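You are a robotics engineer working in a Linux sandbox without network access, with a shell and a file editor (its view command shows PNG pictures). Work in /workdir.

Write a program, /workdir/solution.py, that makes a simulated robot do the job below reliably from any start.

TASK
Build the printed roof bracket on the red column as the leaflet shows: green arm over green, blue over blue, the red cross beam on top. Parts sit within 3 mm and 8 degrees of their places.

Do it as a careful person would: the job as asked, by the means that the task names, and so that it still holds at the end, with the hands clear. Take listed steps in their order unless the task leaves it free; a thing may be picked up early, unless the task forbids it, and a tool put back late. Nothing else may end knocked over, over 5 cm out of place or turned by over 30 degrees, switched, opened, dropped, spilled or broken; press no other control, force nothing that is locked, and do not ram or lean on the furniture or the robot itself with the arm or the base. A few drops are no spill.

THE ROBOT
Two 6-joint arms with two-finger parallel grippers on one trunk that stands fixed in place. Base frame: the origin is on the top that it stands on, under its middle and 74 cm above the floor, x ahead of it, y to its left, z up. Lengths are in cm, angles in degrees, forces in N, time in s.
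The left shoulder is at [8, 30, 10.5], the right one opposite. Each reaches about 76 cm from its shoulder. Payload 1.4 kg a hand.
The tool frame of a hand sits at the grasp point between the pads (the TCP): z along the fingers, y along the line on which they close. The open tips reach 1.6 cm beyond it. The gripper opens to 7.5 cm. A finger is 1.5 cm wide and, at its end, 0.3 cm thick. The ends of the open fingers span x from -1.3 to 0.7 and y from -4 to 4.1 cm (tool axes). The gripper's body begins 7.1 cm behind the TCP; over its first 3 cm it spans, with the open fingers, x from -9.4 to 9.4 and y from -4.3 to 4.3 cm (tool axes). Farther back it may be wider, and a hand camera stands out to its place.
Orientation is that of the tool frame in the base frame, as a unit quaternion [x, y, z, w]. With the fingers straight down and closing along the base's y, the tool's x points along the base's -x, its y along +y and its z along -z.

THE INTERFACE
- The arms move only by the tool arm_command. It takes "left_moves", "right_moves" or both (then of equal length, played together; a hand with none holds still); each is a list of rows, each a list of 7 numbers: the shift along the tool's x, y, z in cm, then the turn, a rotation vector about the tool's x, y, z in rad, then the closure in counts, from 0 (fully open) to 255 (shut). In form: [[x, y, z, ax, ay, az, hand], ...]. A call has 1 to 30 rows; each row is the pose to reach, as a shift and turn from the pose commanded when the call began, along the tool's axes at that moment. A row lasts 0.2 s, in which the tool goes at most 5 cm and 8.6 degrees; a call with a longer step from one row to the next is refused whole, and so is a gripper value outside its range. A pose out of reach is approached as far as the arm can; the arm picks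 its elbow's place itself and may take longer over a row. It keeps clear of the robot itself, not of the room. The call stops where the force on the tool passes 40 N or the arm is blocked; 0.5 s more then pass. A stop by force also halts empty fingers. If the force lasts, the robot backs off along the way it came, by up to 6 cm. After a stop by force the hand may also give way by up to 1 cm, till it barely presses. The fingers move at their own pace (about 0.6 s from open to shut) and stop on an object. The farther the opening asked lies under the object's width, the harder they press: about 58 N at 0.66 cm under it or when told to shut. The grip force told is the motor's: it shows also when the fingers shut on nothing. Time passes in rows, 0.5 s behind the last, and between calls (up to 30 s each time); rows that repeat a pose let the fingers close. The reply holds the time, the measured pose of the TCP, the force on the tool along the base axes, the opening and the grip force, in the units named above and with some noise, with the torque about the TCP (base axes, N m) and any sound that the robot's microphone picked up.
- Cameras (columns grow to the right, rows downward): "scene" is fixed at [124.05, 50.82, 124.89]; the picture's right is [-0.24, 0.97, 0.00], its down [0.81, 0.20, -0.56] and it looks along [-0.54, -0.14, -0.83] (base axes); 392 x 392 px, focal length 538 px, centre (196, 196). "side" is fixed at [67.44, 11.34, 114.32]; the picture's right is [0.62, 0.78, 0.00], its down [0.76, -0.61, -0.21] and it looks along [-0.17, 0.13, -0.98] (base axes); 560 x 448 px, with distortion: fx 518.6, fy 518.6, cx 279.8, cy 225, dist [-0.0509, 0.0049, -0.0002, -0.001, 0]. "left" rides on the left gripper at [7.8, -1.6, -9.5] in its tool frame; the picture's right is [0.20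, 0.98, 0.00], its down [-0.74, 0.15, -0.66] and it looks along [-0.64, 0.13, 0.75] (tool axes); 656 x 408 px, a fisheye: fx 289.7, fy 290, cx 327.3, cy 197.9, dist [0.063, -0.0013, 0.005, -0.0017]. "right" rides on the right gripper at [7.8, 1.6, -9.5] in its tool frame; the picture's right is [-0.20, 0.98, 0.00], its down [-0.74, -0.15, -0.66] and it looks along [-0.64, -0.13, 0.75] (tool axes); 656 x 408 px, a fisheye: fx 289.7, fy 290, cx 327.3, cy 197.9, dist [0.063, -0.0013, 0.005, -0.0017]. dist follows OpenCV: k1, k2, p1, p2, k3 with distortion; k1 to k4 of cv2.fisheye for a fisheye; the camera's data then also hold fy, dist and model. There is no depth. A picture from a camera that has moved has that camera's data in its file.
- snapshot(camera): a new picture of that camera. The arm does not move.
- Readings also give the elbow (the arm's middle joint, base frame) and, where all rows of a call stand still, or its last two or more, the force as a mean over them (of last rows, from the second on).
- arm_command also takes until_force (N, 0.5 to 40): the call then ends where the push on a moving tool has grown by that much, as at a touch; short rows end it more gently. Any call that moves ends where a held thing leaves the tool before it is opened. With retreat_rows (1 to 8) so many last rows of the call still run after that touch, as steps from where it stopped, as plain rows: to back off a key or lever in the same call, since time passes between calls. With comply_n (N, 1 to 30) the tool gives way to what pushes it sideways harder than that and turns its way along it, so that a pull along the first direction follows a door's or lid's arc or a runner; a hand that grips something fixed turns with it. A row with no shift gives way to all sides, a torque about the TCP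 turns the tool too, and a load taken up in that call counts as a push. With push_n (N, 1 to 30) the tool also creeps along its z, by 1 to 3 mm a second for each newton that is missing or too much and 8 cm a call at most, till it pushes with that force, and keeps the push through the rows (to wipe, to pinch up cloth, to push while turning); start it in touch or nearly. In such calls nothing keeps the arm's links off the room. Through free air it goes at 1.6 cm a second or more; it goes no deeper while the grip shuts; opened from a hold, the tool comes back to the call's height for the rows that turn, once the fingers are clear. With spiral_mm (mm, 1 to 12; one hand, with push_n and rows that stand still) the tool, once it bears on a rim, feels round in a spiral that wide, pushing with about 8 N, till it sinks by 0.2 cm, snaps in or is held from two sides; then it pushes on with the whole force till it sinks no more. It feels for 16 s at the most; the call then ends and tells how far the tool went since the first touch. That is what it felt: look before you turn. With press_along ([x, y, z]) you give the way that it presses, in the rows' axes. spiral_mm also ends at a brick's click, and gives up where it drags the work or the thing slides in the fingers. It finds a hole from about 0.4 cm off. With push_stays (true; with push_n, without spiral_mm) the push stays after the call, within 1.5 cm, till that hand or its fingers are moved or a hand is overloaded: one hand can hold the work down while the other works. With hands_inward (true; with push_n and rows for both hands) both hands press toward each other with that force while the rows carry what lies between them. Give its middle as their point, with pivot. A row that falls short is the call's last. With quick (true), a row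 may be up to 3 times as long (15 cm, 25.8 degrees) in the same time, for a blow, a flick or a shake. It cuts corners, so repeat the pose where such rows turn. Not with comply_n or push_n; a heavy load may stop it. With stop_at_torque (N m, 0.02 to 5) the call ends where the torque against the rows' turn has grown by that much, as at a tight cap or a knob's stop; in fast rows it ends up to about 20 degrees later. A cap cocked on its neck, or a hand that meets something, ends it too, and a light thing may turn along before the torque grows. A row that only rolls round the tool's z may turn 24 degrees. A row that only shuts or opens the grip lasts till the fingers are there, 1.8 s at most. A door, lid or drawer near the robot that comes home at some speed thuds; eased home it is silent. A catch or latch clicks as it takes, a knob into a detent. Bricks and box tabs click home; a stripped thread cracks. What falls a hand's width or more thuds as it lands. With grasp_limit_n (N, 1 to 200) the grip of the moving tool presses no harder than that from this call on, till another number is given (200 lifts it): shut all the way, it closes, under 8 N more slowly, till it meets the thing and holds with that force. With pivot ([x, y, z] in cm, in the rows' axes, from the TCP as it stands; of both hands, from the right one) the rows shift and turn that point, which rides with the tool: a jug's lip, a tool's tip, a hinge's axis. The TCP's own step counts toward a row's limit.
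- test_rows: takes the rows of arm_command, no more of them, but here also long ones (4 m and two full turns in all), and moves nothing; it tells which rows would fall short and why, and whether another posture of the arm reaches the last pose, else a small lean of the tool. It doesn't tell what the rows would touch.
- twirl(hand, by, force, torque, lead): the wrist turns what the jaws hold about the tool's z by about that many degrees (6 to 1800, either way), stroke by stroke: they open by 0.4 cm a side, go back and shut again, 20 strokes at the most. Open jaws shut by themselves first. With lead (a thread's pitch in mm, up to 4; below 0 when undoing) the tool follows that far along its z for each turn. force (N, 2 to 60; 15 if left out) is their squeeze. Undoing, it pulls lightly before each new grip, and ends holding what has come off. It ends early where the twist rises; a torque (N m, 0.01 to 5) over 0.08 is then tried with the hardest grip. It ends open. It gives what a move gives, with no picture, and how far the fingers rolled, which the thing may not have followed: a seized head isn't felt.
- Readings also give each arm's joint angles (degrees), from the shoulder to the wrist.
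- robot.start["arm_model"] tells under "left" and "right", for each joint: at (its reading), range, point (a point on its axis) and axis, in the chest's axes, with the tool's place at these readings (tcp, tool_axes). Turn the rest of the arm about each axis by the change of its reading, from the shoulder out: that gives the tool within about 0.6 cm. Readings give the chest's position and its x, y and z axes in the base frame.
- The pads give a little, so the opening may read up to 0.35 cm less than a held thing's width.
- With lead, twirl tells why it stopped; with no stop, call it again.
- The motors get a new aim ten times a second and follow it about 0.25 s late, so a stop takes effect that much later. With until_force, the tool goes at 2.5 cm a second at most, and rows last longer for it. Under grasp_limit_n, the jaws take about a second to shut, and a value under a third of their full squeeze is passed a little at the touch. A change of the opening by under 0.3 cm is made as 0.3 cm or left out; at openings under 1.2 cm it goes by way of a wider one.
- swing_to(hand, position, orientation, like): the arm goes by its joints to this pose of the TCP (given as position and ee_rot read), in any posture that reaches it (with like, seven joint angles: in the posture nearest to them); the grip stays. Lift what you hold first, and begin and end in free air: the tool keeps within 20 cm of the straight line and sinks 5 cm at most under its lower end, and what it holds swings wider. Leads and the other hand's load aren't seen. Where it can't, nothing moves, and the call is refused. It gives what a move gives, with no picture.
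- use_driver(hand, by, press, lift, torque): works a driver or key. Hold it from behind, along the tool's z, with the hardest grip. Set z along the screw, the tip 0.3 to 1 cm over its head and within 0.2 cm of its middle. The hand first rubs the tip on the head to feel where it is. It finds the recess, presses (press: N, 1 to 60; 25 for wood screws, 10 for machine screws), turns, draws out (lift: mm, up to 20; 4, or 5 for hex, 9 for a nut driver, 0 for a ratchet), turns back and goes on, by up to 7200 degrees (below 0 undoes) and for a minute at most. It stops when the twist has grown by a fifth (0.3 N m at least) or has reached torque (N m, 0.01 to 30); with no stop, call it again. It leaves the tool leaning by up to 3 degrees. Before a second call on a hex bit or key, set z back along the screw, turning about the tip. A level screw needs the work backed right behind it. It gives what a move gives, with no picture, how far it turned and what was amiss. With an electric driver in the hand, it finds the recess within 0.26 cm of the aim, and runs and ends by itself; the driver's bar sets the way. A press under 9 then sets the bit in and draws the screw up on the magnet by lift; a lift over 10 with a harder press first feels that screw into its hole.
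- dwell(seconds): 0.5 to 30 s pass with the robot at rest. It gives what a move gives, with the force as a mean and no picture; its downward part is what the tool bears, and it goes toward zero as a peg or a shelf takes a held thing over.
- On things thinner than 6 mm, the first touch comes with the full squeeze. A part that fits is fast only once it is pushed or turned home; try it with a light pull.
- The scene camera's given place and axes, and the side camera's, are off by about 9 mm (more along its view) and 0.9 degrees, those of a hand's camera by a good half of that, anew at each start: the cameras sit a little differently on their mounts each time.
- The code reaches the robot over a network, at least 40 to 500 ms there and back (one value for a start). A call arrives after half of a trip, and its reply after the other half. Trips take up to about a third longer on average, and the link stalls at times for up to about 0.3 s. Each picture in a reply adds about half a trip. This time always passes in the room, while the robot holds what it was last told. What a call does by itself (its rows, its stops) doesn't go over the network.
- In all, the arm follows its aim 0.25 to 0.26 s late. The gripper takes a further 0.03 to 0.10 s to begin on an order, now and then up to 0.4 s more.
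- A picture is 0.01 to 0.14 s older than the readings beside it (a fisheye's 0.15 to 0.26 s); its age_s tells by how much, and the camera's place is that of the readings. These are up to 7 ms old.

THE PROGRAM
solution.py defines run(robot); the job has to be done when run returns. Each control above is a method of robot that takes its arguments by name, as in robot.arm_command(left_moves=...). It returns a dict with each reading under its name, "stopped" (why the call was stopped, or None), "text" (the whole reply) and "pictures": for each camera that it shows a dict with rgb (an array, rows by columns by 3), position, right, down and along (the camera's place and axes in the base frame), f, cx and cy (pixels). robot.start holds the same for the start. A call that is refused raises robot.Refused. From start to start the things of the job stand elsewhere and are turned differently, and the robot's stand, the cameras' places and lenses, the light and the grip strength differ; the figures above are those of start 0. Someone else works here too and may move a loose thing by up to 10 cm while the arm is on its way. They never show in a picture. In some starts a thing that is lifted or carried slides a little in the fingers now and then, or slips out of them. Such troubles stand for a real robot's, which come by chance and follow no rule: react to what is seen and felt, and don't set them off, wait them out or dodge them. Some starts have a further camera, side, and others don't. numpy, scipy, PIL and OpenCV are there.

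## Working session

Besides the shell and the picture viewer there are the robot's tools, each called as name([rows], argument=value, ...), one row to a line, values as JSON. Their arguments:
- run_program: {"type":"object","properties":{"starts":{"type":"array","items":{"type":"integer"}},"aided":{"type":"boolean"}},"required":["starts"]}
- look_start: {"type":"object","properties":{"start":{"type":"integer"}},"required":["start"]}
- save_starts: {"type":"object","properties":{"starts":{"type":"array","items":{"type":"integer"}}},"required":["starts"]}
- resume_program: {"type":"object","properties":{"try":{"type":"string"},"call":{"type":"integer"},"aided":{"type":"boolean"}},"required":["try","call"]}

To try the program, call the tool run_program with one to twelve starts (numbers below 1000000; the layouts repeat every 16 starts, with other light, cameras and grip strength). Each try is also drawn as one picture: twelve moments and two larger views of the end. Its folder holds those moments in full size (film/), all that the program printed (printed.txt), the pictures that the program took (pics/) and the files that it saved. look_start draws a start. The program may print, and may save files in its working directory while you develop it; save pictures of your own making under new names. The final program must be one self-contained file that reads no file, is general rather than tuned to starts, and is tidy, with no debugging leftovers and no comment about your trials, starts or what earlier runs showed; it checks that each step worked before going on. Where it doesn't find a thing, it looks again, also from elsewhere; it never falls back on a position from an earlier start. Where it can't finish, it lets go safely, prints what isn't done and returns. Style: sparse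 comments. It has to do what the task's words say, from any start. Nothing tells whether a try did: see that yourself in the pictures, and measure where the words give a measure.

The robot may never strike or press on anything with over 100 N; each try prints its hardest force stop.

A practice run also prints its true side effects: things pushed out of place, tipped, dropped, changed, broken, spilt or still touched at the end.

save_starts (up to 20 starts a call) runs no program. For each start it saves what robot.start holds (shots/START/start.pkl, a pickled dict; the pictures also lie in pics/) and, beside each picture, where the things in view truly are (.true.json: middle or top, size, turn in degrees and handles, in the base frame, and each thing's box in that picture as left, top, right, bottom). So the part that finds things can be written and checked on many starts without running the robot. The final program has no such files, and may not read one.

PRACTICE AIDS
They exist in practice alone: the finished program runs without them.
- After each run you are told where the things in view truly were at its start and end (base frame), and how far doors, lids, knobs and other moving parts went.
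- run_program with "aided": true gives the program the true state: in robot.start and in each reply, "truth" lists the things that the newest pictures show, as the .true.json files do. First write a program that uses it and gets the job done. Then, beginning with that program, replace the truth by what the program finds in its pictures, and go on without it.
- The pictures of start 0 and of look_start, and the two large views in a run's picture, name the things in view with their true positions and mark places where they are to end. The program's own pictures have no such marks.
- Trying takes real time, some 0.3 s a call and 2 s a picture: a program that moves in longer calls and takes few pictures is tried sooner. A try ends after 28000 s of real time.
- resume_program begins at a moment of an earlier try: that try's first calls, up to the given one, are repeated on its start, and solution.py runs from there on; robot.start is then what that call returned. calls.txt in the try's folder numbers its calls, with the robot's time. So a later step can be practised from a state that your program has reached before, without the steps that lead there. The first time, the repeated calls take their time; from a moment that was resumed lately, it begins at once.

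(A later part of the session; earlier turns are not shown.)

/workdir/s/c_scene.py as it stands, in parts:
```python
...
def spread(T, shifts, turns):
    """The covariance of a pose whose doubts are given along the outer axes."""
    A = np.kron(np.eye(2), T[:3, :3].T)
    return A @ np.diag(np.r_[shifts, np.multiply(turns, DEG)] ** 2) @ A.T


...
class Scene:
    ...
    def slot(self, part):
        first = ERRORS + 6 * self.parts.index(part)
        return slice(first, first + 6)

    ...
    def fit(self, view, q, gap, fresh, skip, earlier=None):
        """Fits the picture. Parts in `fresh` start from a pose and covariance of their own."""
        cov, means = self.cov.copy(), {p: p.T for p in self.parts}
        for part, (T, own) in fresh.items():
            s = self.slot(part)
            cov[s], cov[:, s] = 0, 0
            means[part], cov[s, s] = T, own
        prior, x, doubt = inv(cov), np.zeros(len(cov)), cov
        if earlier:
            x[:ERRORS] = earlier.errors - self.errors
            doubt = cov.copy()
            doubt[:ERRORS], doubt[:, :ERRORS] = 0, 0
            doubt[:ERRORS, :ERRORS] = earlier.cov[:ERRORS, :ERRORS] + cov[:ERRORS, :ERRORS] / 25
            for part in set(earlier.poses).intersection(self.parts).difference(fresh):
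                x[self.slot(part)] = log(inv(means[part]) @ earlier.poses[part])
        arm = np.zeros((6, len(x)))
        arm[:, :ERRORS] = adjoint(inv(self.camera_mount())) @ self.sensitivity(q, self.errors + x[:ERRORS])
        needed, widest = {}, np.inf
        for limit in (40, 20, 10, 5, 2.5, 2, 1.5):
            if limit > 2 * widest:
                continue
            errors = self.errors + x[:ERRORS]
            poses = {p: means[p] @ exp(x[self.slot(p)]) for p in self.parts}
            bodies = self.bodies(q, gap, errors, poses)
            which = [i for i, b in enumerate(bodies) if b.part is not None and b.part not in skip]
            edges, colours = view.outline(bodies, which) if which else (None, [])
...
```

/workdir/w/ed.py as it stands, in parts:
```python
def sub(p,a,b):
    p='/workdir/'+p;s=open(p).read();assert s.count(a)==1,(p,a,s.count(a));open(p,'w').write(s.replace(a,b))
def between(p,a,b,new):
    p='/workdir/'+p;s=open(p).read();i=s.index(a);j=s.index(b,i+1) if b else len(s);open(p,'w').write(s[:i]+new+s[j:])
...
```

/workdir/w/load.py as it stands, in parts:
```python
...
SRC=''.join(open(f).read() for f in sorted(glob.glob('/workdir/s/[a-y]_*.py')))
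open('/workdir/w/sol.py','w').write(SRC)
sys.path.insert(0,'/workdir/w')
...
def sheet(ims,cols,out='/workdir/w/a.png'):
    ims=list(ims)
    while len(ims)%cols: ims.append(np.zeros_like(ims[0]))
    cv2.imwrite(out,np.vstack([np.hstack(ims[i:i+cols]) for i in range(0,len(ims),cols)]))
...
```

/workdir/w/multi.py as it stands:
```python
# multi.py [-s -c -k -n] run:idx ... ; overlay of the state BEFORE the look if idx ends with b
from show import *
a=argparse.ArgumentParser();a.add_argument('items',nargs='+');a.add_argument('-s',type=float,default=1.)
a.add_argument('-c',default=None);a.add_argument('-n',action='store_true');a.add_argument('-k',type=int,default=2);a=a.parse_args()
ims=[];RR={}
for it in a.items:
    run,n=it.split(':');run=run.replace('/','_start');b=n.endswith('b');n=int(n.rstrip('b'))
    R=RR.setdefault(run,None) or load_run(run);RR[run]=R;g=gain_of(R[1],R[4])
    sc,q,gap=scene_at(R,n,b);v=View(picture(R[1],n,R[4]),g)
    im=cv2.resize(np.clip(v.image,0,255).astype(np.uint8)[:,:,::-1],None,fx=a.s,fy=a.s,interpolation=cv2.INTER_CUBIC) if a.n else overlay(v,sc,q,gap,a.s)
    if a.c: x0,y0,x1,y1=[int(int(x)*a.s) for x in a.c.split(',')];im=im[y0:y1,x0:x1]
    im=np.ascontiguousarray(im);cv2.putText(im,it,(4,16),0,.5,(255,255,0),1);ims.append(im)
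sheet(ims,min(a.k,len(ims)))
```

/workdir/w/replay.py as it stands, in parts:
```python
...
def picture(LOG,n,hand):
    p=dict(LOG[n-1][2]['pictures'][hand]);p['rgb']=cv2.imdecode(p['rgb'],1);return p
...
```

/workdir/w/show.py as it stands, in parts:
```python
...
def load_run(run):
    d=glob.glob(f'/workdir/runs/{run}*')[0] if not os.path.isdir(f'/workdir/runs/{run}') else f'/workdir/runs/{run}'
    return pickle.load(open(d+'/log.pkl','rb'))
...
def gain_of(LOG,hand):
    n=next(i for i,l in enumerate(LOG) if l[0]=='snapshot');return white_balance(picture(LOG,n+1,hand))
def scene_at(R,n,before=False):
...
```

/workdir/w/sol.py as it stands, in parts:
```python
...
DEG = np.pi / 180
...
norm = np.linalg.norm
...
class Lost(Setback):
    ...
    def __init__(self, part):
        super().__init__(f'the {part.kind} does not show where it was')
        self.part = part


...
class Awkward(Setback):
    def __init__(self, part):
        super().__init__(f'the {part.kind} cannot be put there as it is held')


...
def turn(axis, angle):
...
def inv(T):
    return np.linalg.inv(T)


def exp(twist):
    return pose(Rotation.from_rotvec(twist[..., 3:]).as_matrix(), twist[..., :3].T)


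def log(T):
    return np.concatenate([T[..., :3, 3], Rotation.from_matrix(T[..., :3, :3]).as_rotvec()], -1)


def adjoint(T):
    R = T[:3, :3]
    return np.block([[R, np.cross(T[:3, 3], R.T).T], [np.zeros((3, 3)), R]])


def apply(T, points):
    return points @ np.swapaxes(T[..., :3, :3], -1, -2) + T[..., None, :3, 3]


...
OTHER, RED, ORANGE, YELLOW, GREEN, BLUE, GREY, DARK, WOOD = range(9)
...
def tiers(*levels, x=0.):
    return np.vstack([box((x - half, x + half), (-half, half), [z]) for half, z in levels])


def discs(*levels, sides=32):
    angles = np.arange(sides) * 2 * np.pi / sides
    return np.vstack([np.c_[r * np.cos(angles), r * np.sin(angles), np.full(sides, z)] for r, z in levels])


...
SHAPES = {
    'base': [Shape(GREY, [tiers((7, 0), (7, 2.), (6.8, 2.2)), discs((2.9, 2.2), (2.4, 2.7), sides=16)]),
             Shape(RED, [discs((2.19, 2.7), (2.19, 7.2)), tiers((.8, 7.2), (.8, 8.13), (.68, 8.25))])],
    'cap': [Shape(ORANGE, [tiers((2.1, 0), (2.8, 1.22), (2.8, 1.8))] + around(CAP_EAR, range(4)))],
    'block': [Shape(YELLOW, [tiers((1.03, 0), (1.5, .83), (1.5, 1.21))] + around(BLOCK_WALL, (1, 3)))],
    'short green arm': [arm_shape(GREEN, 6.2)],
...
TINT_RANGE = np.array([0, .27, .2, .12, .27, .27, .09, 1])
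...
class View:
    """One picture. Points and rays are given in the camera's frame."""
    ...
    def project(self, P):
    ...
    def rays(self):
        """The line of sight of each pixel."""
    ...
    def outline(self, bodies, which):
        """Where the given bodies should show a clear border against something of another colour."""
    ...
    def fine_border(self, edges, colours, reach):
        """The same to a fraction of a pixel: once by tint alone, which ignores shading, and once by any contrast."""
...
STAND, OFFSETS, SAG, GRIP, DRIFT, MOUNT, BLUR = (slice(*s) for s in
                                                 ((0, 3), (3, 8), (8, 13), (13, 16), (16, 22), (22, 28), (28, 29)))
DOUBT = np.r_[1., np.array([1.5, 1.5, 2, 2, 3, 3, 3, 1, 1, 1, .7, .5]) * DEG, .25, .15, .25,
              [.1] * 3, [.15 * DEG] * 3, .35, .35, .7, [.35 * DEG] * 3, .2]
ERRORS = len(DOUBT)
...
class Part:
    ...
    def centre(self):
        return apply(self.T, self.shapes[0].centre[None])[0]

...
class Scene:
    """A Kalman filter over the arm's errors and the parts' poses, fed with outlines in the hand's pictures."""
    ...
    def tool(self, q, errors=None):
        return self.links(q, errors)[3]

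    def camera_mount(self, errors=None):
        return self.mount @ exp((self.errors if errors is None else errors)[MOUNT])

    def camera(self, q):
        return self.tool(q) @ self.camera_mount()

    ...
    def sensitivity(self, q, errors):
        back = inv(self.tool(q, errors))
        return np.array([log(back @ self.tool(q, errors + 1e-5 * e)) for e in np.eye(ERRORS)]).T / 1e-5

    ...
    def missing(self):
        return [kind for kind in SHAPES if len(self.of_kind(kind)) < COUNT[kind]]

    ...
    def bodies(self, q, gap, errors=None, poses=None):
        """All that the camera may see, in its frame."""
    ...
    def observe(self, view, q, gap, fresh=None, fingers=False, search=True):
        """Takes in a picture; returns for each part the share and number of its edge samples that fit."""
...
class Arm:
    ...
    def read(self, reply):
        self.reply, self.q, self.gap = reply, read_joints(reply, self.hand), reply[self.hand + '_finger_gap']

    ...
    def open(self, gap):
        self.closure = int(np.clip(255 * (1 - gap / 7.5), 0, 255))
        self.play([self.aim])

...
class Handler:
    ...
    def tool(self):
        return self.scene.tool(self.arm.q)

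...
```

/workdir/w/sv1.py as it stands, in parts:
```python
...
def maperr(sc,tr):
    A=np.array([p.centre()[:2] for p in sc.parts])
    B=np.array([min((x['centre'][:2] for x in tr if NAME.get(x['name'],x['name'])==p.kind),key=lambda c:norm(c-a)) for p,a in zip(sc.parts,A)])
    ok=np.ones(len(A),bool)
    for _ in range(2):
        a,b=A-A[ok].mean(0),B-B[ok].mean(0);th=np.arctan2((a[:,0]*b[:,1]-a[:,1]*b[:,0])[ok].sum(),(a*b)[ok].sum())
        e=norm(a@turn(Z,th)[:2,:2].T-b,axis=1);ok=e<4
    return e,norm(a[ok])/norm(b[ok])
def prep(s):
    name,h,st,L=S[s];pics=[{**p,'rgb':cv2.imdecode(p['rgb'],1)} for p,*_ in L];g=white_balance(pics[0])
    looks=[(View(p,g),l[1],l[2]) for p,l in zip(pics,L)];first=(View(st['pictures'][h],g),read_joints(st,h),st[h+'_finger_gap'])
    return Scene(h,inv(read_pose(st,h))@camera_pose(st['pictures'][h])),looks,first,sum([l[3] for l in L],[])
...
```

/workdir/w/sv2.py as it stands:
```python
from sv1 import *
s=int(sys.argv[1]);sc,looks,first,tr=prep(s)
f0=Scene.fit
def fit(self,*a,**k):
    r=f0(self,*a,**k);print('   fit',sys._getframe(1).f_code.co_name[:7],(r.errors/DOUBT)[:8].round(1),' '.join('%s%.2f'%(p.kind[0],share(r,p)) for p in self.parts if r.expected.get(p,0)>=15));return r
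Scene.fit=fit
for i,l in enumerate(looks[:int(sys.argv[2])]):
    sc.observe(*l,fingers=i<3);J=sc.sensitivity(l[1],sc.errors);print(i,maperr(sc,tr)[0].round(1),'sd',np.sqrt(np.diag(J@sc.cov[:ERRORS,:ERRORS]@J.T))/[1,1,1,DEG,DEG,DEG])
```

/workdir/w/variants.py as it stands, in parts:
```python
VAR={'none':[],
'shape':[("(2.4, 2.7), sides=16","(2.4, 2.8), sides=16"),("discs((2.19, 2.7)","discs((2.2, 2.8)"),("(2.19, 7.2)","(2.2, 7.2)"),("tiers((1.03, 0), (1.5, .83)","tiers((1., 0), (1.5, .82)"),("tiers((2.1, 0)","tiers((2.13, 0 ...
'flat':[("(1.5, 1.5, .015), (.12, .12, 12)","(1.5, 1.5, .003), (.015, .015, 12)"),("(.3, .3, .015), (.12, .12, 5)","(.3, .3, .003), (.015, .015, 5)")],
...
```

View /workdir/w/a.png

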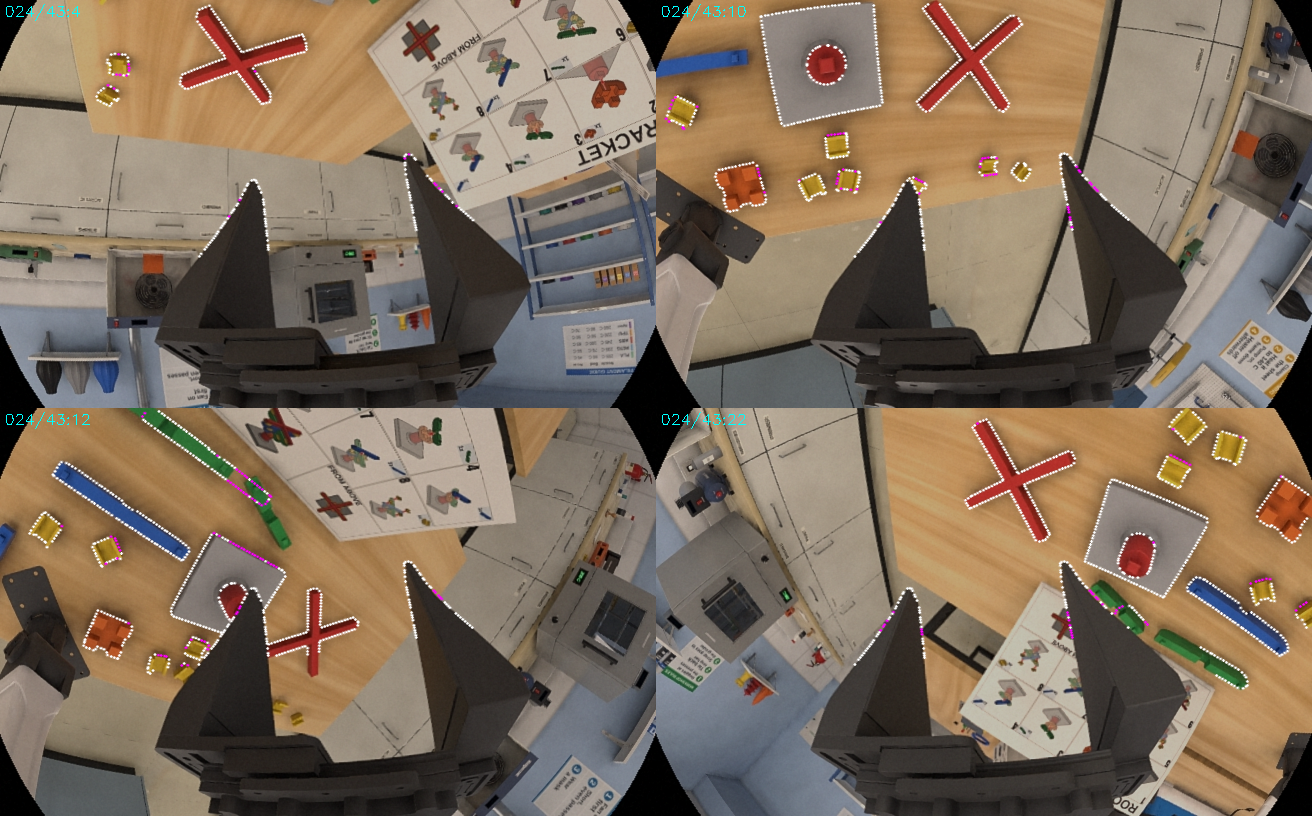

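```bash
cd /workdir/w && cat > sv_methods.py <<'EOF'
def richness(l):
    lab=l[0].labels;return sum(np.sqrt((lab==c).sum()) for c in (RED,ORANGE,YELLOW,GREEN,BLUE))
def rich(sc,looks,first):
    order=np.argsort([-richness(l) for l in looks]);print(order)
    for i in order: sc.observe(*looks[i],fingers=i<3)
    sc.observe(*first)
def twice(sc,looks,first):
    worth=[]
    for i,l in enumerate(looks): worth.append(sum(min(40,s*n) for s,n in sc.observe(*l,fingers=i<3).values()))
    sc.__init__(sc.hand,sc.mount)
    for i in np.argsort(worth)[::-1]: sc.observe(*looks[i],fingers=i<3)
    sc.observe(*first)
EOF
python sv1.py rich 45 43 38 42 14 > a1.txt & python sv1.py twice 45 43 38 42 14 > a2.txt; wait; cat a1.txt a2.txt
```

```text
[ 9  3 10  4  8  2  5  0  1  6  7]
45 n 15 max 0.3 med 0.12 scale 1.005 chi [3. 1. 1.] 18s
[ 9  4  8 10  5  3  6  0  7  2  1]
43 n 14 max 0.3 med 0.16 scale 1.005 chi [3. 2. 1.] 17s
[ 4  9  3  6  8 10  0  1  5  2  7]
38 n 15 max 0.4 med 0.10 scale 1.005 chi [ 6. 15.  1.] 14s
[ 9  3  4  8 10  0  5  1  2  7  6]
42 n 15 max 0.3 med 0.12 scale 1.003 chi [17.  3.  4.] 18s
[ 4 10  9  3  0  6  2  1  8  7  5]
14 n 15 max 0.3 med 0.14 scale 1.005 chi [3. 2. 2.] 14s
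45 n 14 max 3.0 med 1.45 scale 1.062 chi [39.  6. 23.] 50s
43 n 13 max 9.1 med 0.13 scale 1.005 chi [2. 2. 1.] 32s
38 n 15 max 0.5 med 0.14 scale 1.007 chi [ 9. 16.  2.] 28s
42 n 15 max 0.3 med 0.11 scale 1.004 chi [4. 1. 6.] 28s
14 n 15 max 0.3 med 0.15 scale 1.005 chi [3. 1. 2.] 28s
```

```bash
cd /workdir/w && cat > sv3.py <<'EOF'
from sv1 import *
exec(open('sv_methods.py').read())
for s in map(int,sys.argv[1:]):
    sc,looks,first,tr=prep(s);rich(sc,looks[:11],first);good=sc.errors.copy();good[DRIFT]=0;print((good/DOUBT).round(1))
    for i,l in enumerate(looks[:11]):
        t=Scene(sc.hand,sc.mount);r=t.observe(*l,fingers=i<3)
        if not t.parts: continue
        A,B=t.camera(l[1]),sc.tool(l[1],good)@sc.camera_mount(good);Rr=turn(Z,-l[1][0])[:3,:3]
        J=Rr@t.tool(l[1])[:3,:3]@t.sensitivity(l[1],t.errors)[3:]
        print(i,len(t.parts),'dz %.1f'%(A-B)[2,3],'tilt',(Rr@log(A@inv(B))[3:]/DEG)[:2].round(1),'sd',np.sqrt(np.diag(J@t.cov[:ERRORS,:ERRORS]@J.T))[:2]/DEG,' '.join('%s%.2f'%(p.kind[0],v[0]) for p,v in r.items()))
EOF
python sv3.py 45 > a1.txt & python sv3.py 48 > a2.txt; wait; cat a1.txt a2.txt
```

```text
[ 9  4 10  6  8  1  3  5  0  2  7]
[ 0.   0.1 -1.1  0.5 -0.1  0.7  0.4 -0.6 -0.3  0.1 -1.  -1.1 -0.4  1.1  0.1 -0.2  0.   0.   0.   0.   0.   0.   0.6 -1.3  1.5  0.7 -0.2  0.5  0.6]
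0 6 dz -0.6 tilt [ 0.1 -0.3] sd [0.24 0.38] c0.99 s1.00 b0.94 b1.00 b0.60 b0.83
1 6 dz -0.3 tilt [ 0.1 -0. ] sd [0.27 0.42] c1.00 s1.00 b0.94 b0.64 b0.94 b0.82
2 2 dz 0.1 tilt [-0.1  0.4] sd [1.29 0.91] c1.00 b0.97
3 6 dz -0.8 tilt [-1.3 -0. ] sd [0.81 0.44] l1.00 s0.98 l1.00 b0.62 b0.87 b0.70
4 9 dz -0.3 tilt [-0.5 -0.3] sd [0.42 0.38] c1.00 b1.00 l1.00 s0.83 b1.00 b1.00 b0.73 b0.66 b0.94
5 3 dz -1.0 tilt [-0.4 -0.7] sd [1.5  0.92] s0.80 b0.81 b0.50
6 3 dz -0.5 tilt [-0.7 -0.5] sd [0.57 0.51] c1.00 b0.94 b1.00
7 1 dz 2.2 tilt [-0.3 -4.5] sd [2.02 2.46] b0.96
8 3 dz 0.0 tilt [0.  0.2] sd [0.75 0.49] c1.00 b0.73 b1.00
9 8 dz -0.3 tilt [ 0.3 -0.2] sd [0.4  0.41] b1.00 l0.98 s1.00 l1.00 s1.00 b0.70 b0.78 b0.62
10 6 dz 0.8 tilt [-1.5 -0.2] sd [0.59 0.5 ] c0.85 l1.00 s1.00 s0.93 b0.58 b0.77Traceback (most recent call last):
  File "/workdir/w/sv3.py", line 1, in <module>
    from sv1 import *
  File "/workdir/w/sv1.py", line 3, in <module>
    cv2.setNumThreads(1)
    ^^^
NameError: name 'cv2' is not defined
```

```bash
cd /workdir/w && python - <<'EOF'
s=open('load.py').read()
s=s.replace("open('/workdir/w/sol.py','w').write(SRC)","if open('/workdir/w/sol.py').read()!=SRC:\n    with open('/workdir/w/sol%d.tmp'%os.getpid(),'w') as _f: _f.write(SRC)\n    os.replace(_f.name,'/workdir/w/sol.py')")
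open('load.py','w').write(s)
EOF
python sv3.py 45
```

```text
[ 9  3 10  4  8  2  5  0  1  6  7]
[-0.6  0.1 -0.6  0.2 -0.7  1.4  0.6 -0.4 -0.5  0.4 -0.4 -1.   0.1  1.   0.3 -0.5  0.   0.   0.   0.   0.   0.  -1.5 -1.2 -0.  -0.3 -0.3  0.2  0.4]
0 7 dz 0.0 tilt [-0.  0.] sd [0.21 0.27] c1.00 b0.96 b0.83 b0.84 b0.67 b0.78 b0.82
1 5 dz -0.5 tilt [-0.7 -0.6] sd [0.44 0.56] c0.99 b0.75 b0.86 b0.81 b0.73
2 5 dz 0.1 tilt [-0.6 -0. ] sd [0.76 0.53] c1.00 s1.00 b0.78 b0.79 b0.88
3 10 dz 0.0 tilt [-0.1 -0.2] sd [0.4  0.39] c1.00 b1.00 l1.00 l1.00 s0.98 b0.84 b0.67 b0.83 b0.71 b0.70
4 8 dz 0.3 tilt [ 0.8 -0.3] sd [0.57 0.57] l1.00 s1.00 l1.00 s0.98 b0.88 b0.75 b0.80 b0.58
5 4 dz -0.7 tilt [-2.9 -1.6] sd [0.83 0.9 ] s1.00 b0.86 b0.65 b0.81
6 3 dz 0.1 tilt [0.1 0.1] sd [0.47 0.47] c0.99 b0.93 b1.00
7 1 dz 0.2 tilt [ 0.5 -2.5] sd [1.42 2.03] s0.98
8 3 dz 0.7 tilt [-1.4 -1.1] sd [1.29 0.9 ] s1.00 b0.81 b0.69
9 8 dz 0.3 tilt [-0.4 -0. ] sd [0.41 0.38] c0.99 b0.92 l1.00 s1.00 l0.99 s1.00 b0.77 b0.79
10 11 dz 0.3 tilt [-0.8 -0.4] sd [0.5  0.43] c1.00 c1.00 l0.98 s1.00 b0.87 b0.84 b0.86 b0.91 b0.92 b1.00 l1.00
```

```bash
cd /workdir/w && cat ed.py && python - <<'EOF'
from ed import *
between(C,'''        """Fits the picture. Parts in''','''        needed, widest = {}, np.inf''','''        """Fits the picture. Parts in `fresh` start anew from a pose and covariance, which ride along with the camera."""
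        errors = earlier.errors if earlier else self.errors
        tool, sensitivity = self.tool(q, errors), self.sensitivity(q, errors)
        doubt, means, ride = self.cov.copy(), {p: p.T for p in self.parts}, np.eye(len(self.cov))
        x = np.r_[errors - self.errors, np.zeros(6 * len(self.parts))]
        for part, (T, own) in fresh.items():
            s = self.slot(part)
            if part is not self.held:
                ride[s, :ERRORS] = spread(T, (1, 1, 0), (0, 0, 1 / DEG)) @ adjoint(inv(T) @ tool) @ sensitivity
            doubt[s], doubt[:, s], x[s] = 0, 0, ride[s] @ x
            means[part], doubt[s, s] = T @ inv(exp(x[s])), own
        cov = ride @ doubt @ ride.T
        if earlier:
            doubt[:ERRORS], doubt[:, :ERRORS] = 0, 0
            doubt[:ERRORS, :ERRORS] = earlier.cov[:ERRORS, :ERRORS] + cov[:ERRORS, :ERRORS] / 25
            for part in set(earlier.poses).intersection(self.parts).difference(fresh):
                x[self.slot(part)] = log(inv(means[part]) @ earlier.poses[part])
        prior, arm = inv(cov), np.zeros((6, len(x)))
        arm[:, :ERRORS] = adjoint(inv(self.camera_mount())) @ sensitivity
''')
sub(A,"(2.4, 2.7), sides=16","(2.4, 2.8), sides=16");sub(A,"discs((2.19, 2.7), (2.19, 7.2))","discs((2.2, 2.8), (2.2, 7.2))")
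sub(A,"tiers((1.03, 0), (1.5, .83)","tiers((1., 0), (1.5, .82)");sub(A,"tiers((2.1, 0)","tiers((2.13, 0)")
EOF
sed -n '/def fit/,/for limit/p' ../s/c_scene.py | tail -8; sed -i 's/;print(order)//' sv_methods.py; python sv2.py 45 3 | grep -v "   fit"
(python sv1.py plain > sv_plain2.txt 2>&1 &) ; (python sv1.py rich > sv_rich2.txt 2>&1 &); sleep 540
```

```text
def sub(p,a,b):
    p='/workdir/'+p;s=open(p).read();assert s.count(a)==1,(p,a,s.count(a));open(p,'w').write(s.replace(a,b))
def between(p,a,b,new):
    p='/workdir/'+p;s=open(p).read();i=s.index(a);j=s.index(b,i+1) if b else len(s);open(p,'w').write(s[:i]+new+s[j:])
A,B,C,D,E,F,G,Z='s/a_geometry.py s/b_vision.py s/c_scene.py s/d_room.py s/e_arm.py s/f_hand.py s/g_job.py s/z_dev.py'.split()
            doubt[:ERRORS], doubt[:, :ERRORS] = 0, 0
            doubt[:ERRORS, :ERRORS] = earlier.cov[:ERRORS, :ERRORS] + cov[:ERRORS, :ERRORS] / 25
            for part in set(earlier.poses).intersection(self.parts).difference(fresh):
                x[self.slot(part)] = log(inv(means[part]) @ earlier.poses[part])
        prior, arm = inv(cov), np.zeros((6, len(x)))
        arm[:, :ERRORS] = adjoint(inv(self.camera_mount())) @ sensitivity
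        needed, widest = {}, np.inf
        for limit in (40, 20, 10, 5, 2.5, 2, 1.5):
0 [1.6 0.5 3.2 2.3 1.8 3.8 2.7] sd [1.25 1.12 0.85 1.54 0.85 2.58]
1 [2.4 0.2 2.  0.4 0.8 0.4 0.4] sd [0.26 0.42 0.15 0.7  0.3  1.2 ]
2 [2.4 0.2 2.3 0.4 0.6 0.4 0.3 0.2 0.1 0.2 0.4] sd [0.38 0.24 0.18 0.28 0.58 0.85]
```

```bash
cd /workdir/w && sleep 200; paste sv_plain2.txt sv_rich2.txt | sed 's/ scale//g;s/ chi//g;s/\. / /g'
```

```text
0 n 15 max 0.2 med 0.09 1.004 [3 2 1.] 8s	0 n 15 max 21.6 med 0.12 1.007 [3 2 1.] 8s
2 n 15 max 0.3 med 0.09 1.002 [2 3 1.] 7s	2 n 15 max 0.3 med 0.13 1.004 [2 3 2.] 7s
3 n 15 max 0.3 med 0.10 1.004 [3 3 3.] 8s	3 n 15 max 0.4 med 0.17 1.008 [2 4 4.] 8s
4 n 15 max 0.3 med 0.11 1.001 [3 2 3.] 8s	4 n 15 max 0.3 med 0.14 1.005 [3 2 3.] 7s
6 n 15 max 0.3 med 0.12 1.003 [5 3 0.] 8s	6 n 15 max 0.4 med 0.11 1.003 [3 2 0.] 7s
9 n 15 max 0.4 med 0.14 1.007 [5 5 1.] 7s	9 n 15 max 0.4 med 0.14 1.007 [3 4 1.] 7s
14 n 14 max 0.3 med 0.08 1.001 [4 0 1.] 8s	14 n 15 max 0.3 med 0.13 1.004 [4 1 1.] 7s
18 n 15 max 0.3 med 0.12 1.003 [3 2 0.] 7s	18 n 15 max 0.2 med 0.14 1.003 [3 1 1.] 7s
21 n 15 max 0.3 med 0.11 1.004 [8 1 0.] 8s	21 n 15 max 0.3 med 0.14 1.005 [6 2 1.] 8s
24 n 15 max 0.2 med 0.07 1.002 [5 1 3.] 8s	24 n 15 max 0.3 med 0.11 1.004 [7 1 5.] 8s
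25 n 15 max 0.4 med 0.14 1.006 [4 1 2.] 7s	25 n 15 max 0.3 med 0.13 1.006 [3 1 2.] 7s
30 n 15 max 0.3 med 0.07 1.000 [5 2 1.] 8s	30 n 15 max 0.3 med 0.14 1.003 [5 1 3.] 7s
34 n 15 max 0.2 med 0.11 1.003 [3 2 1.] 7s	34 n 15 max 0.2 med 0.11 1.003 [3 1 1.] 7s
37 n 15 max 0.3 med 0.11 1.006 [2 0 2.] 8s	37 n 15 max 0.4 med 0.11 1.006 [3 1 4.] 6s
38 n 15 max 0.4 med 0.10 1.004 [ 5 10  1.] 8s	38 n 15 max 0.4 med 0.10 1.005 [ 5 10  2.] 7s
40 n 15 max 0.2 med 0.07 1.001 [5 1 4.] 9s	40 n 15 max 0.4 med 0.13 1.005 [7 2 6.] 7s
41 n 15 max 0.3 med 0.11 1.006 [4 1 2.] 8s	41 n 15 max 0.4 med 0.13 1.006 [5 0 2.] 7s
42 n 15 max 0.2 med 0.10 1.004 [4 1 3.] 7s	42 n 15 max 0.4 med 0.16 1.005 [3 1 5.] 8s
43 n 13 max 0.2 med 0.10 1.004 [3 3 1.] 9s	43 n 14 max 0.3 med 0.18 1.007 [3 3 1.] 8s
44 n 15 max 0.3 med 0.08 1.004 [1 1 3.] 8s	44 n 15 max 0.2 med 0.09 1.004 [2 1 4.] 7s
45 n 15 max 0.3 med 0.16 1.007 [10  6  2.] 9s	45 n 15 max 0.2 med 0.10 1.004 [3 1 1.] 7s
46 n 14 max 0.3 med 0.08 1.002 [3 0 1.] 8s	46 n 15 max 0.2 med 0.10 1.004 [3 1 1.] 7s
47 n 15 max 0.3 med 0.13 1.005 [6 2 3.] 8s	47 n 15 max 0.3 med 0.12 1.004 [6 2 4.] 7s
48 n 15 max 0.3 med 0.09 1.005 [4 3 5.] 8s	48 n 15 max 0.3 med 0.11 1.006 [4 3 4.] 7s
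49 n 15 max 0.2 med 0.07 1.003 [4 1 1.] 8s	49 n 15 max 0.2 med 0.11 1.006 [4 1 1.] 7s
50 n 15 max 0.1 med 0.09 1.002 [3 1 1.] 7s	50 n 15 max 0.2 med 0.14 1.005 [3 0 2.] 7s
51 n 15 max 0.3 med 0.12 1.004 [2 2 1.] 7s	51 n 15 max 0.3 med 0.15 1.006 [2 2 1.] 8s
52 n 15 max 0.4 med 0.14 1.005 [3 3 1.] 8s	52 n 15 max 0.3 med 0.15 1.006 [3 3 2.] 7s
53 n 15 max 0.4 med 0.11 1.005 [3 1 1.] 9s	53 n 15 max 0.4 med 0.12 1.006 [3 1 1.] 7s
54 n 15 max 0.3 med 0.13 1.003 [ 5 10  4.] 8s	54 n 15 max 0.4 med 0.11 1.004 [6 7 6.] 6s
55 n 15 max 0.3 med 0.12 1.006 [2 1 5.] 9s	55 n 15 max 0.4 med 0.10 1.006 [3 1 6.] 8s
56 n 15 max 0.2 med 0.09 1.002 [9 2 5.] 8s	56 n 15 max 0.4 med 0.10 1.005 [9 2 4.] 7s
```

```bash
cd /workdir/w && cat > sv4.py <<'EOF'
from sv1 import *
exec(open('sv_methods.py').read())
for m,s in ((rich,0),(plain,46),(plain,43),(plain,14)):
    sc,looks,first,tr=prep(s);m(sc,looks[:11],first);e,_=maperr(sc,tr)
    print(s,[(p.kind,p.centre(),p.support) for p,x in zip(sc.parts,e) if x>2],sc.missing(),{(x['name'],*x['centre']) for x in tr if x['name']!='leaflet' and min(norm(p.centre()-x['centre']) for p in sc.parts)>2.5})
    for l in looks[11:]: sc.observe(*l)
    print('   after',sc.missing(),len(sc.parts))
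EOF
python sv4.py
```

```text
0 [('short blue arm', array([33.13, 22.7 ,  1.55]), 297)] ['long blue arm'] {('long blue arm', 32.1, 19.0, 1.6), ('column base', 45.7, 35.3, 4.1)}
   after ['long blue arm'] 15
46 [] ['block'] {('column base', 45.6, 26.9, 4.1), ('bearing block', 34.8, 3.3, 1.1)}
   after [] 15
43 [] ['short green arm', 'short blue arm'] {('column base', 35.7, -30.5, 4.1), ('short blue arm', 2.5, -17.8, 1.6), ('short green arm', 42.7, -18.8, 1.6)}
   after ['short green arm', 'short blue arm'] 13
14 [] ['block'] {('column base', 45.6, 26.9, 4.1), ('bearing block', 34.8, 3.3, 1.1)}
   after [] 15
```

```bash
cd /workdir/w && for d in ../runs/02[345]_*; do echo -n "${d: -11}: "; grep "look n" $d/dev.txt | grep -oP "^\s*\d+|\b(P|C|SG|SB|LG|LB|CB):0\.\d+/\d+" | tr -d ' ' | awk '/^[0-9]+$/{n=$0;next}{split($0,a,"/"); if(a[2]>=50) printf "%s:%s ",n,$0}' | cut -c1-260; echo; done | grep -v '^$'; sed -n 186,318p ../s/b_vision.py | sed -n 8,75p
```

```text
023_start34: 28:P:0.62/144 30:P:0.62/165 34:P:0.69/183 38:P:0.50/101 84:P:0.56/59 114:P:0.56/93 136:P:0.58/93 218:P:0.62/74 234:P:0.50/101 288:P:0.55/124 335:SG:0.64/74 344:P:0.54/93 367:P:0.36/59 367:SG:0.66/189 641:P:0.66/64 
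023_start37: 28:P:0.54/167 30:P:0.69/157 38:P:0.38/150 46:P:0.57/68 83:P:0.61/71 148:P:0.59/58 347:P:0.61/114 477:LB:0.66/115 482:LB:0.58/130 571:CB:0.69/224 602:P:0.65/75 671:P:0.45/78 
023_start40: 26:LB:0.67/88 38:P:0.00/99 69:P:0.00/99 76:P:0.00/99 79:P:0.00/99 83:P:0.00/99 97:P:0.00/99 105:P:0.00/99 107:P:0.00/99 114:CB:0.00/99 114:P:0.00/99 117:CB:0.52/247 121:CB:0.00/99 125:CB:0.67/76 127:CB:0.00/99 129:CB:0.70/56 131:CB:0.00/99 131:P:0.66/155 135:C
023_start41: 14:SB:0.00/99 14:SG:0.57/60 28:P:0.00/99 30:P:0.00/99 34:P:0.00/99 39:P:0.00/99 53:P:0.67/149 66:P:0.00/99 71:P:0.00/99 77:P:0.00/99 84:P:0.47/164 87:P:0.00/99 92:P:0.66/140 153:P:0.56/72 253:P:0.66/167 319:SG:0.48/66 603:P:0.67/52 626:P:0.60/62 647:P:0.70/53 
023_start46: 14:LG:0.00/99 28:P:0.55/162 30:P:0.68/155 87:P:0.52/54 139:P:0.47/51 188:P:0.65/92 226:SG:0.61/74 235:LG:0.67/237 244:P:0.69/168 246:P:0.67/184 283:P:0.63/154 419:LB:0.68/119 423:LB:0.61/127 423:P:0.67/61 455:LB:0.54/71 
024_start38: 84:P:0.67/69 89:P:0.55/60 98:P:0.64/171 105:P:0.64/171 491:P:0.59/149 497:P:0.62/143 556:P:0.61/97 563:P:0.51/63 
024_start40: 90:P:0.48/147 263:P:0.50/161 320:LB:0.54/50 569:P:0.64/150 573:P:0.44/117 
024_start41: 14:SG:0.57/60 86:P:0.69/134 104:CB:0.45/104 122:P:0.69/212 189:P:0.56/95 298:SG:0.59/68 429:LG:0.68/173 496:LB:0.59/94 534:LB:0.67/70 
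024_start42: 27:P:0.50/118 99:SG:0.48/69 130:SB:0.53/73 351:LB:0.42/74 382:P:0.70/116 387:P:0.53/97 444:P:0.55/134 449:P:0.62/89 547:CB:0.00/99 
024_start43: 14:LG:0.68/65 18:LG:0.00/99 20:LG:0.38/80 29:LG:0.35/104 33:LG:0.46/54 36:LG:0.52/54 40:P:0.67/128 44:LG:0.00/99 47:LG:0.00/99 67:P:0.56/86 74:P:0.64/91 78:SB:0.00/99 82:SB:0.00/99 117:SG:0.69/65 142:CB:0.54/59 146:P:0.68/63 186:P:0.70/76 217:P:0.60/90 221:P:0
024_start44: 63:P:0.37/75 133:P:0.68/175 299:P:0.55/102 991:P:0.63/57 
024_start47: 109:P:0.60/124 161:P:0.56/132 251:SG:0.47/62 302:LG:0.68/80 335:P:0.49/123 579:P:0.69/164 585:P:0.51/136 646:P:0.49/84 
024_start51: 24:P:0.62/63 27:P:0.49/97 27:C:0.00/99 58:C:0.00/99 82:P:0.56/88 162:SB:0.62/60 307:P:0.64/121 369:P:0.68/73 520:P:0.64/161 524:P:0.42/107 
025_start44: 76:P:0.51/73 100:P:0.67/55 131:P:0.57/56 171:P:0.68/226 178:P:0.69/226 219:SG:0.65/81 310:P:0.56/102 
025_start45: 16:CB:0.53/100 29:SB:0.68/71 31:CB:0.64/183 43:P:0.00/99 45:LB:0.47/88 51:SG:0.56/70 54:P:0.58/98 65:CB:0.48/187 69:CB:0.47/144 73:CB:0.55/121 81:C:0.69/52 109:P:0.59/113 179:P:0.64/225 501:LB:0.55/71 562:P:0.69/175 567:P:0.51/123 
025_start48: 36:P:0.45/71 88:P:0.64/55 181:P:0.60/88 274:P:0.68/73 337:SB:0.63/142 641:P:0.58/156 
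025_start49: 27:P:0.62/116 29:P:0.49/145 31:P:0.65/139 61:P:0.68/220 72:LB:0.69/85 79:LB:0.69/85 534:P:0.46/96 605:P:0.44/114 
025_start50: 14:P:0.00/99 29:P:0.62/143 31:P:0.53/177 88:P:0.59/56 119:P:0.55/100 144:P:0.64/129 337:P:0.69/203 386:P:0.61/109 444:P:0.70/181 448:P:0.54/123 627:P:0.59/63 
025_start52: 40:P:0.67/204 46:P:0.67/52 57:P:0.70/246 62:P:0.55/173 103:SB:0.68/63 121:P:0.53/96 176:P:0.69/93 234:P:0.64/120 276:P:0.53/120 328:P:0.65/174 333:P:0.54/147 368:P:0.59/127 400:P:0.62/141 537:P:0.67/98 
025_start53: 27:P:0.64/132 29:P:0.65/142 31:P:0.60/161 89:P:0.57/77 145:P:0.65/54 174:LB:0.56/57 197:P:0.60/83 202:P:0.50/101 371:SB:0.56/71 529:LB:0.69/113 529:P:0.68/62 535:LB:0.64/133 571:LB:0.58/74 
025_start54: 27:P:0.70/129 81:P:0.66/65 86:P:0.53/53 93:P:0.65/168 100:P:0.63/164 224:SG:0.66/74 317:P:0.62/140 321:P:0.64/116 554:P:0.57/165 559:P:0.60/137 
025_start55: 41:P:0.57/148 78:LG:0.70/66 114:P:0.53/137 132:P:0.66/111 167:P:0.45/66 174:P:0.64/64 219:SG:0.62/66 249:LB:0.60/168 269:SB:0.64/70 304:P:0.62/58 405:P:0.52/50 435:LB:0.62/121 476:LB:0.61/155 544:P:0.58/137 604:P:0.51/137 608:P:0.68/78 
025_start56: 27:LB:0.61/87 43:LB:0.57/95 77:P:0.66/140 79:P:0.59/138 139:P:0.43/136 231:SG:0.59/73 286:SG:0.67/73 318:SB:0.61/75 345:P:0.69/154 349:P:0.59/91 467:LG:0.61/143 467:LB:0.57/127 501:LB:0.52/124 501:LG:0.58/144 664:P:0.49/154 668:P:0.41/85 708:CB:0.69/254 
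            corners = np.round(((flat - centre[:2]) / CELL + half) * 16).astype(np.int32)
            cv2.fillConvexPoly(mask, cv2.convexHull(corners), 1, shift=4)
        return mask

    def match(self, kind, blob):
        """The pose of a part of this kind that best covers the blob, its score, and whether it shows whole."""
        shapes, cells = SHAPES[kind], np.argwhere(blob)
        row, col = cells.mean(0).round().astype(int)
        centre = self.points[row, col]
        slant = norm(centre[:2] - self.eye[:2]) / (self.eye[2] - centre[2])
        half = int((shapes[0].radius * 1.15 + (9 if kind == 'base' else 2.5) * slant + 1) / CELL)
        play = int(min(np.ptp(cells, axis=0).max() / 2 + 6, 40))
        size = half + play
        near = np.zeros_like(blob)
        near[max(0, row - size):row + size + 1, max(0, col - size):col + size + 1] = True

        def cut(layer):
            return np.pad(layer, size)[row:row + 2 * size + 1, col:col + 2 * size + 1]

        labels, known = cut(self.labels), cut(self.covered(near & self.valid))
        unknown = known | ~cut(self.valid) | (cut(self.dull) & (kind != 'base'))
        worth = [np.where(unknown, .05 - .3 * known, np.where(labels == s.colour, 1, -.8)).astype(np.float32)
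                 * (.2 if s.colour == GREY else 1) for s in shapes]
        best = -np.inf, None
        for yaw in np.arange(0, 360 / FOLDS[kind], 10 if shapes[0].radius < 5 else 4) * DEG:
            T = shift(*centre[:2]) @ turn(Z, yaw)
            masks = [self.shadow(s, T, centre, half) for s in shapes]
            masks[0] = masks[0] > sum(masks[1:])
            score = sum(cv2.matchTemplate(w, m.astype(np.float32), cv2.TM_CCORR) for w, m in zip(worth, masks))
            r, c = np.unravel_index(score.argmax(), score.shape)
            if score[r, c] > best[0]:
                best = score[r, c], shift((c - play) * CELL, (r - play) * CELL) @ T
        score, T = best
        masks = [self.shadow(s, T, centre, size) > 0 for s in shapes]
        whole, masks[0] = np.any(masks, 0), masks[0] > sum(masks[1:])
        ring = grow(whole, 4) & ~grow(whole, 2) & ~known & cut(self.valid)
        filled = min((labels[m & ~unknown] == s.colour).sum() / (m & ~unknown).sum().clip(1) for s, m in zip(shapes, masks))
        on_table = np.isin(labels[ring], (WOOD, RED, ORANGE, YELLOW, GREEN, BLUE)).sum() >= .5 * ring.sum()
        return score, T, filled > .6 and unknown[whole].mean() < .15 and on_table

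    def find(self, region):
        """Parts that the known things don't account for."""
        found = []
        for colour in (RED, ORANGE, GREEN, BLUE, YELLOW):
            kinds = [k for k, shapes in SHAPES.items() if shapes[-1].colour == colour]
            left = (self.labels == colour) & self.valid
            left &= ~grow(self.covered(left), 3)
            for _ in range(12):
                count, index, stats, _ = cv2.connectedComponentsWithStats(left.astype(np.uint8))
                if count < 2 or stats[1:, 4].max() * CELL ** 2 < (4 if colour == YELLOW else 11):
                    break
                blob = index == 1 + stats[1:, 4].argmax()
                if region(self.points[blob].mean(0)):
                    (_, T, whole), kind = max(((self.match(k, blob), k) for k in kinds), key=lambda m: m[0][0])
                    if whole:
                        found.append((kind, T))
                        self.bodies += [Body(s, inv(self.camera) @ T, None) for s in SHAPES[kind]]
                        blob = grow(self.covered(blob), 3) if self.covered(blob).any() else blob
                left &= ~blob
        return found


Blob = namedtuple('Blob', 'point ray area extent')
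COMPASS = turn(Z, np.arange(16) * np.pi / 8)[:, :2, 0].T.astype(np.float32)


class Silhouette:
    """The patches of one colour in a picture that the known things don't account for."""
```

```bash
cd /workdir/w && python multi.py 025/49:29 025/53:31 025/56:664 025/52:62
```

```text
(no output)
```

View /workdir/w/a.png

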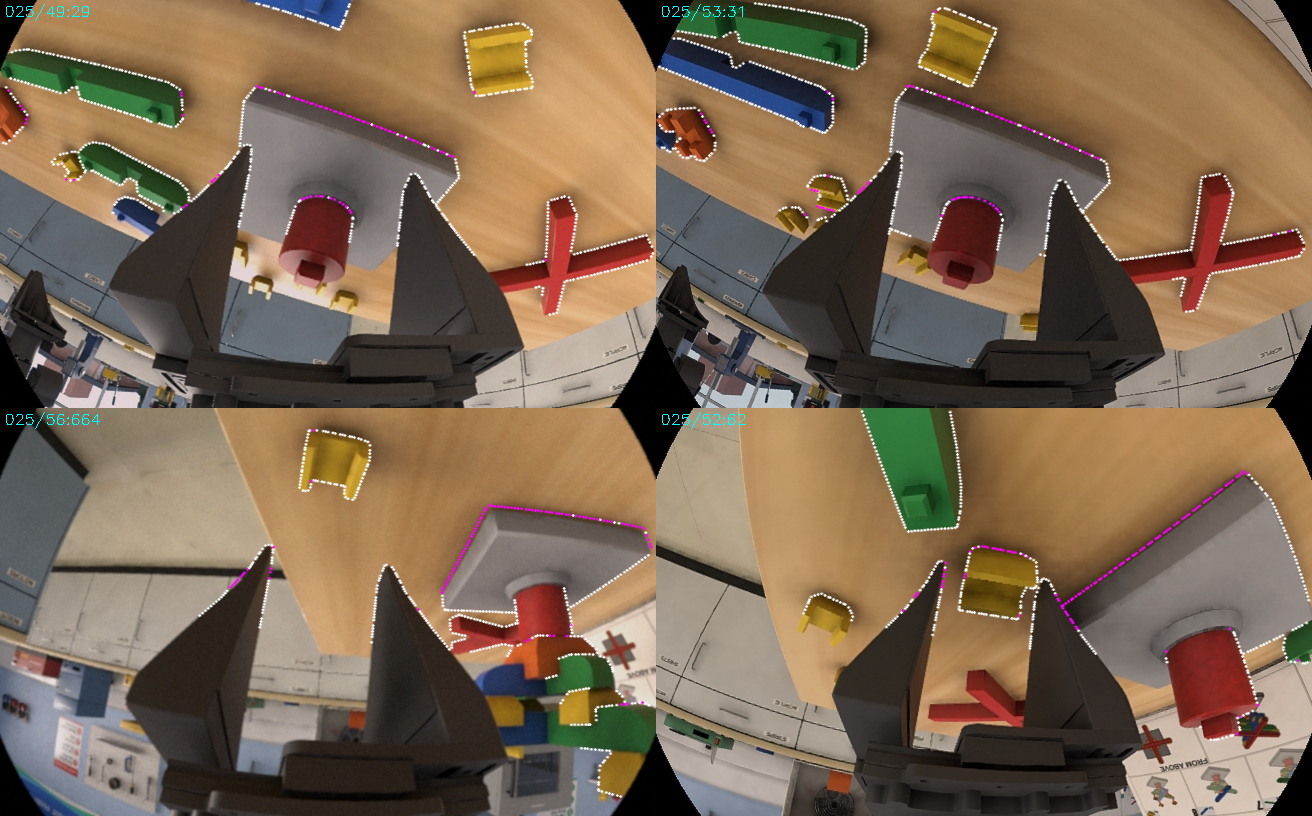

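```bash
cd /workdir/w && cat > z1.py <<'EOF'
from show import *
ims=[]
for run,n,(x,y) in (('025_start52',62,(585,68)),('025_start56',664,(448,190)),('025_start49',29,(452,165)),('025_start49',29,(258,92))):
    R=load_run(run);g=gain_of(R[1],R[4]);sc,q,gap=scene_at(R,n);v=View(picture(R[1],n,R[4]),g);s=12;r=22
    im=cv2.resize(np.clip(v.image*1.3,0,255).astype(np.uint8)[y-r:y+r,x-r:x+r,::-1],None,fx=s,fy=s,interpolation=cv2.INTER_CUBIC)
    b=sc.bodies(q,gap);i=[i for i,z in enumerate(b) if z.shape is SHAPES['base'][0]];e,c=v.outline(b,i)
    for (u,w) in v.project(e.rays): cv2.circle(im,(int((u-x+r+.5)*s),int((w-y+r+.5)*s)),2,(255,255,0),-1)
    ims.append(im);L=apply(inv(b[i[0]].T),e.rays*e.depths[:,None]);m=L[:,2]<.05
    TINT_RANGE[GREY]=.2;off,ok=v.fine_border(e,c,4);print(run,n,[(np.median(o[m&k]).round(2),k[m].mean().round(2)) for o,k in zip(off,ok)],'mm/px %.2f'%(10*e.depths[m].mean()/v.f),'elev %.0f'%(np.arcsin(-(e.rays[m]@sc.camera(q)[2,:3]).mean())/DEG))
    TINT_RANGE[GREY]=.09;off,ok=v.fine_border(e,c,4);print('   ',[(k[m].mean().round(2)) for o,k in zip(off,ok)])
sheet(ims,2)
EOF
python z1.py
```

```text
025_start52 62 [(np.float64(-2.9), np.float64(0.86)), (np.float64(-2.92), np.float64(0.93))] mm/px 0.53 elev 41
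    [np.float64(0.86), np.float64(0.87)]
025_start56 664 [(np.float64(-3.73), np.float64(1.0)), (np.float64(-3.23), np.float64(0.99))] mm/px 0.84 elev 32
    [np.float64(1.0), np.float64(0.68)]
025_start49 29 [(np.float64(-1.4), np.float64(1.0)), (np.float64(-1.55), np.float64(0.96))] mm/px 0.66 elev 56
    [np.float64(1.0), np.float64(0.96)]
025_start49 29 [(np.float64(-1.4), np.float64(1.0)), (np.float64(-1.55), np.float64(0.96))] mm/px 0.66 elev 56
    [np.float64(1.0), np.float64(0.96)]
```

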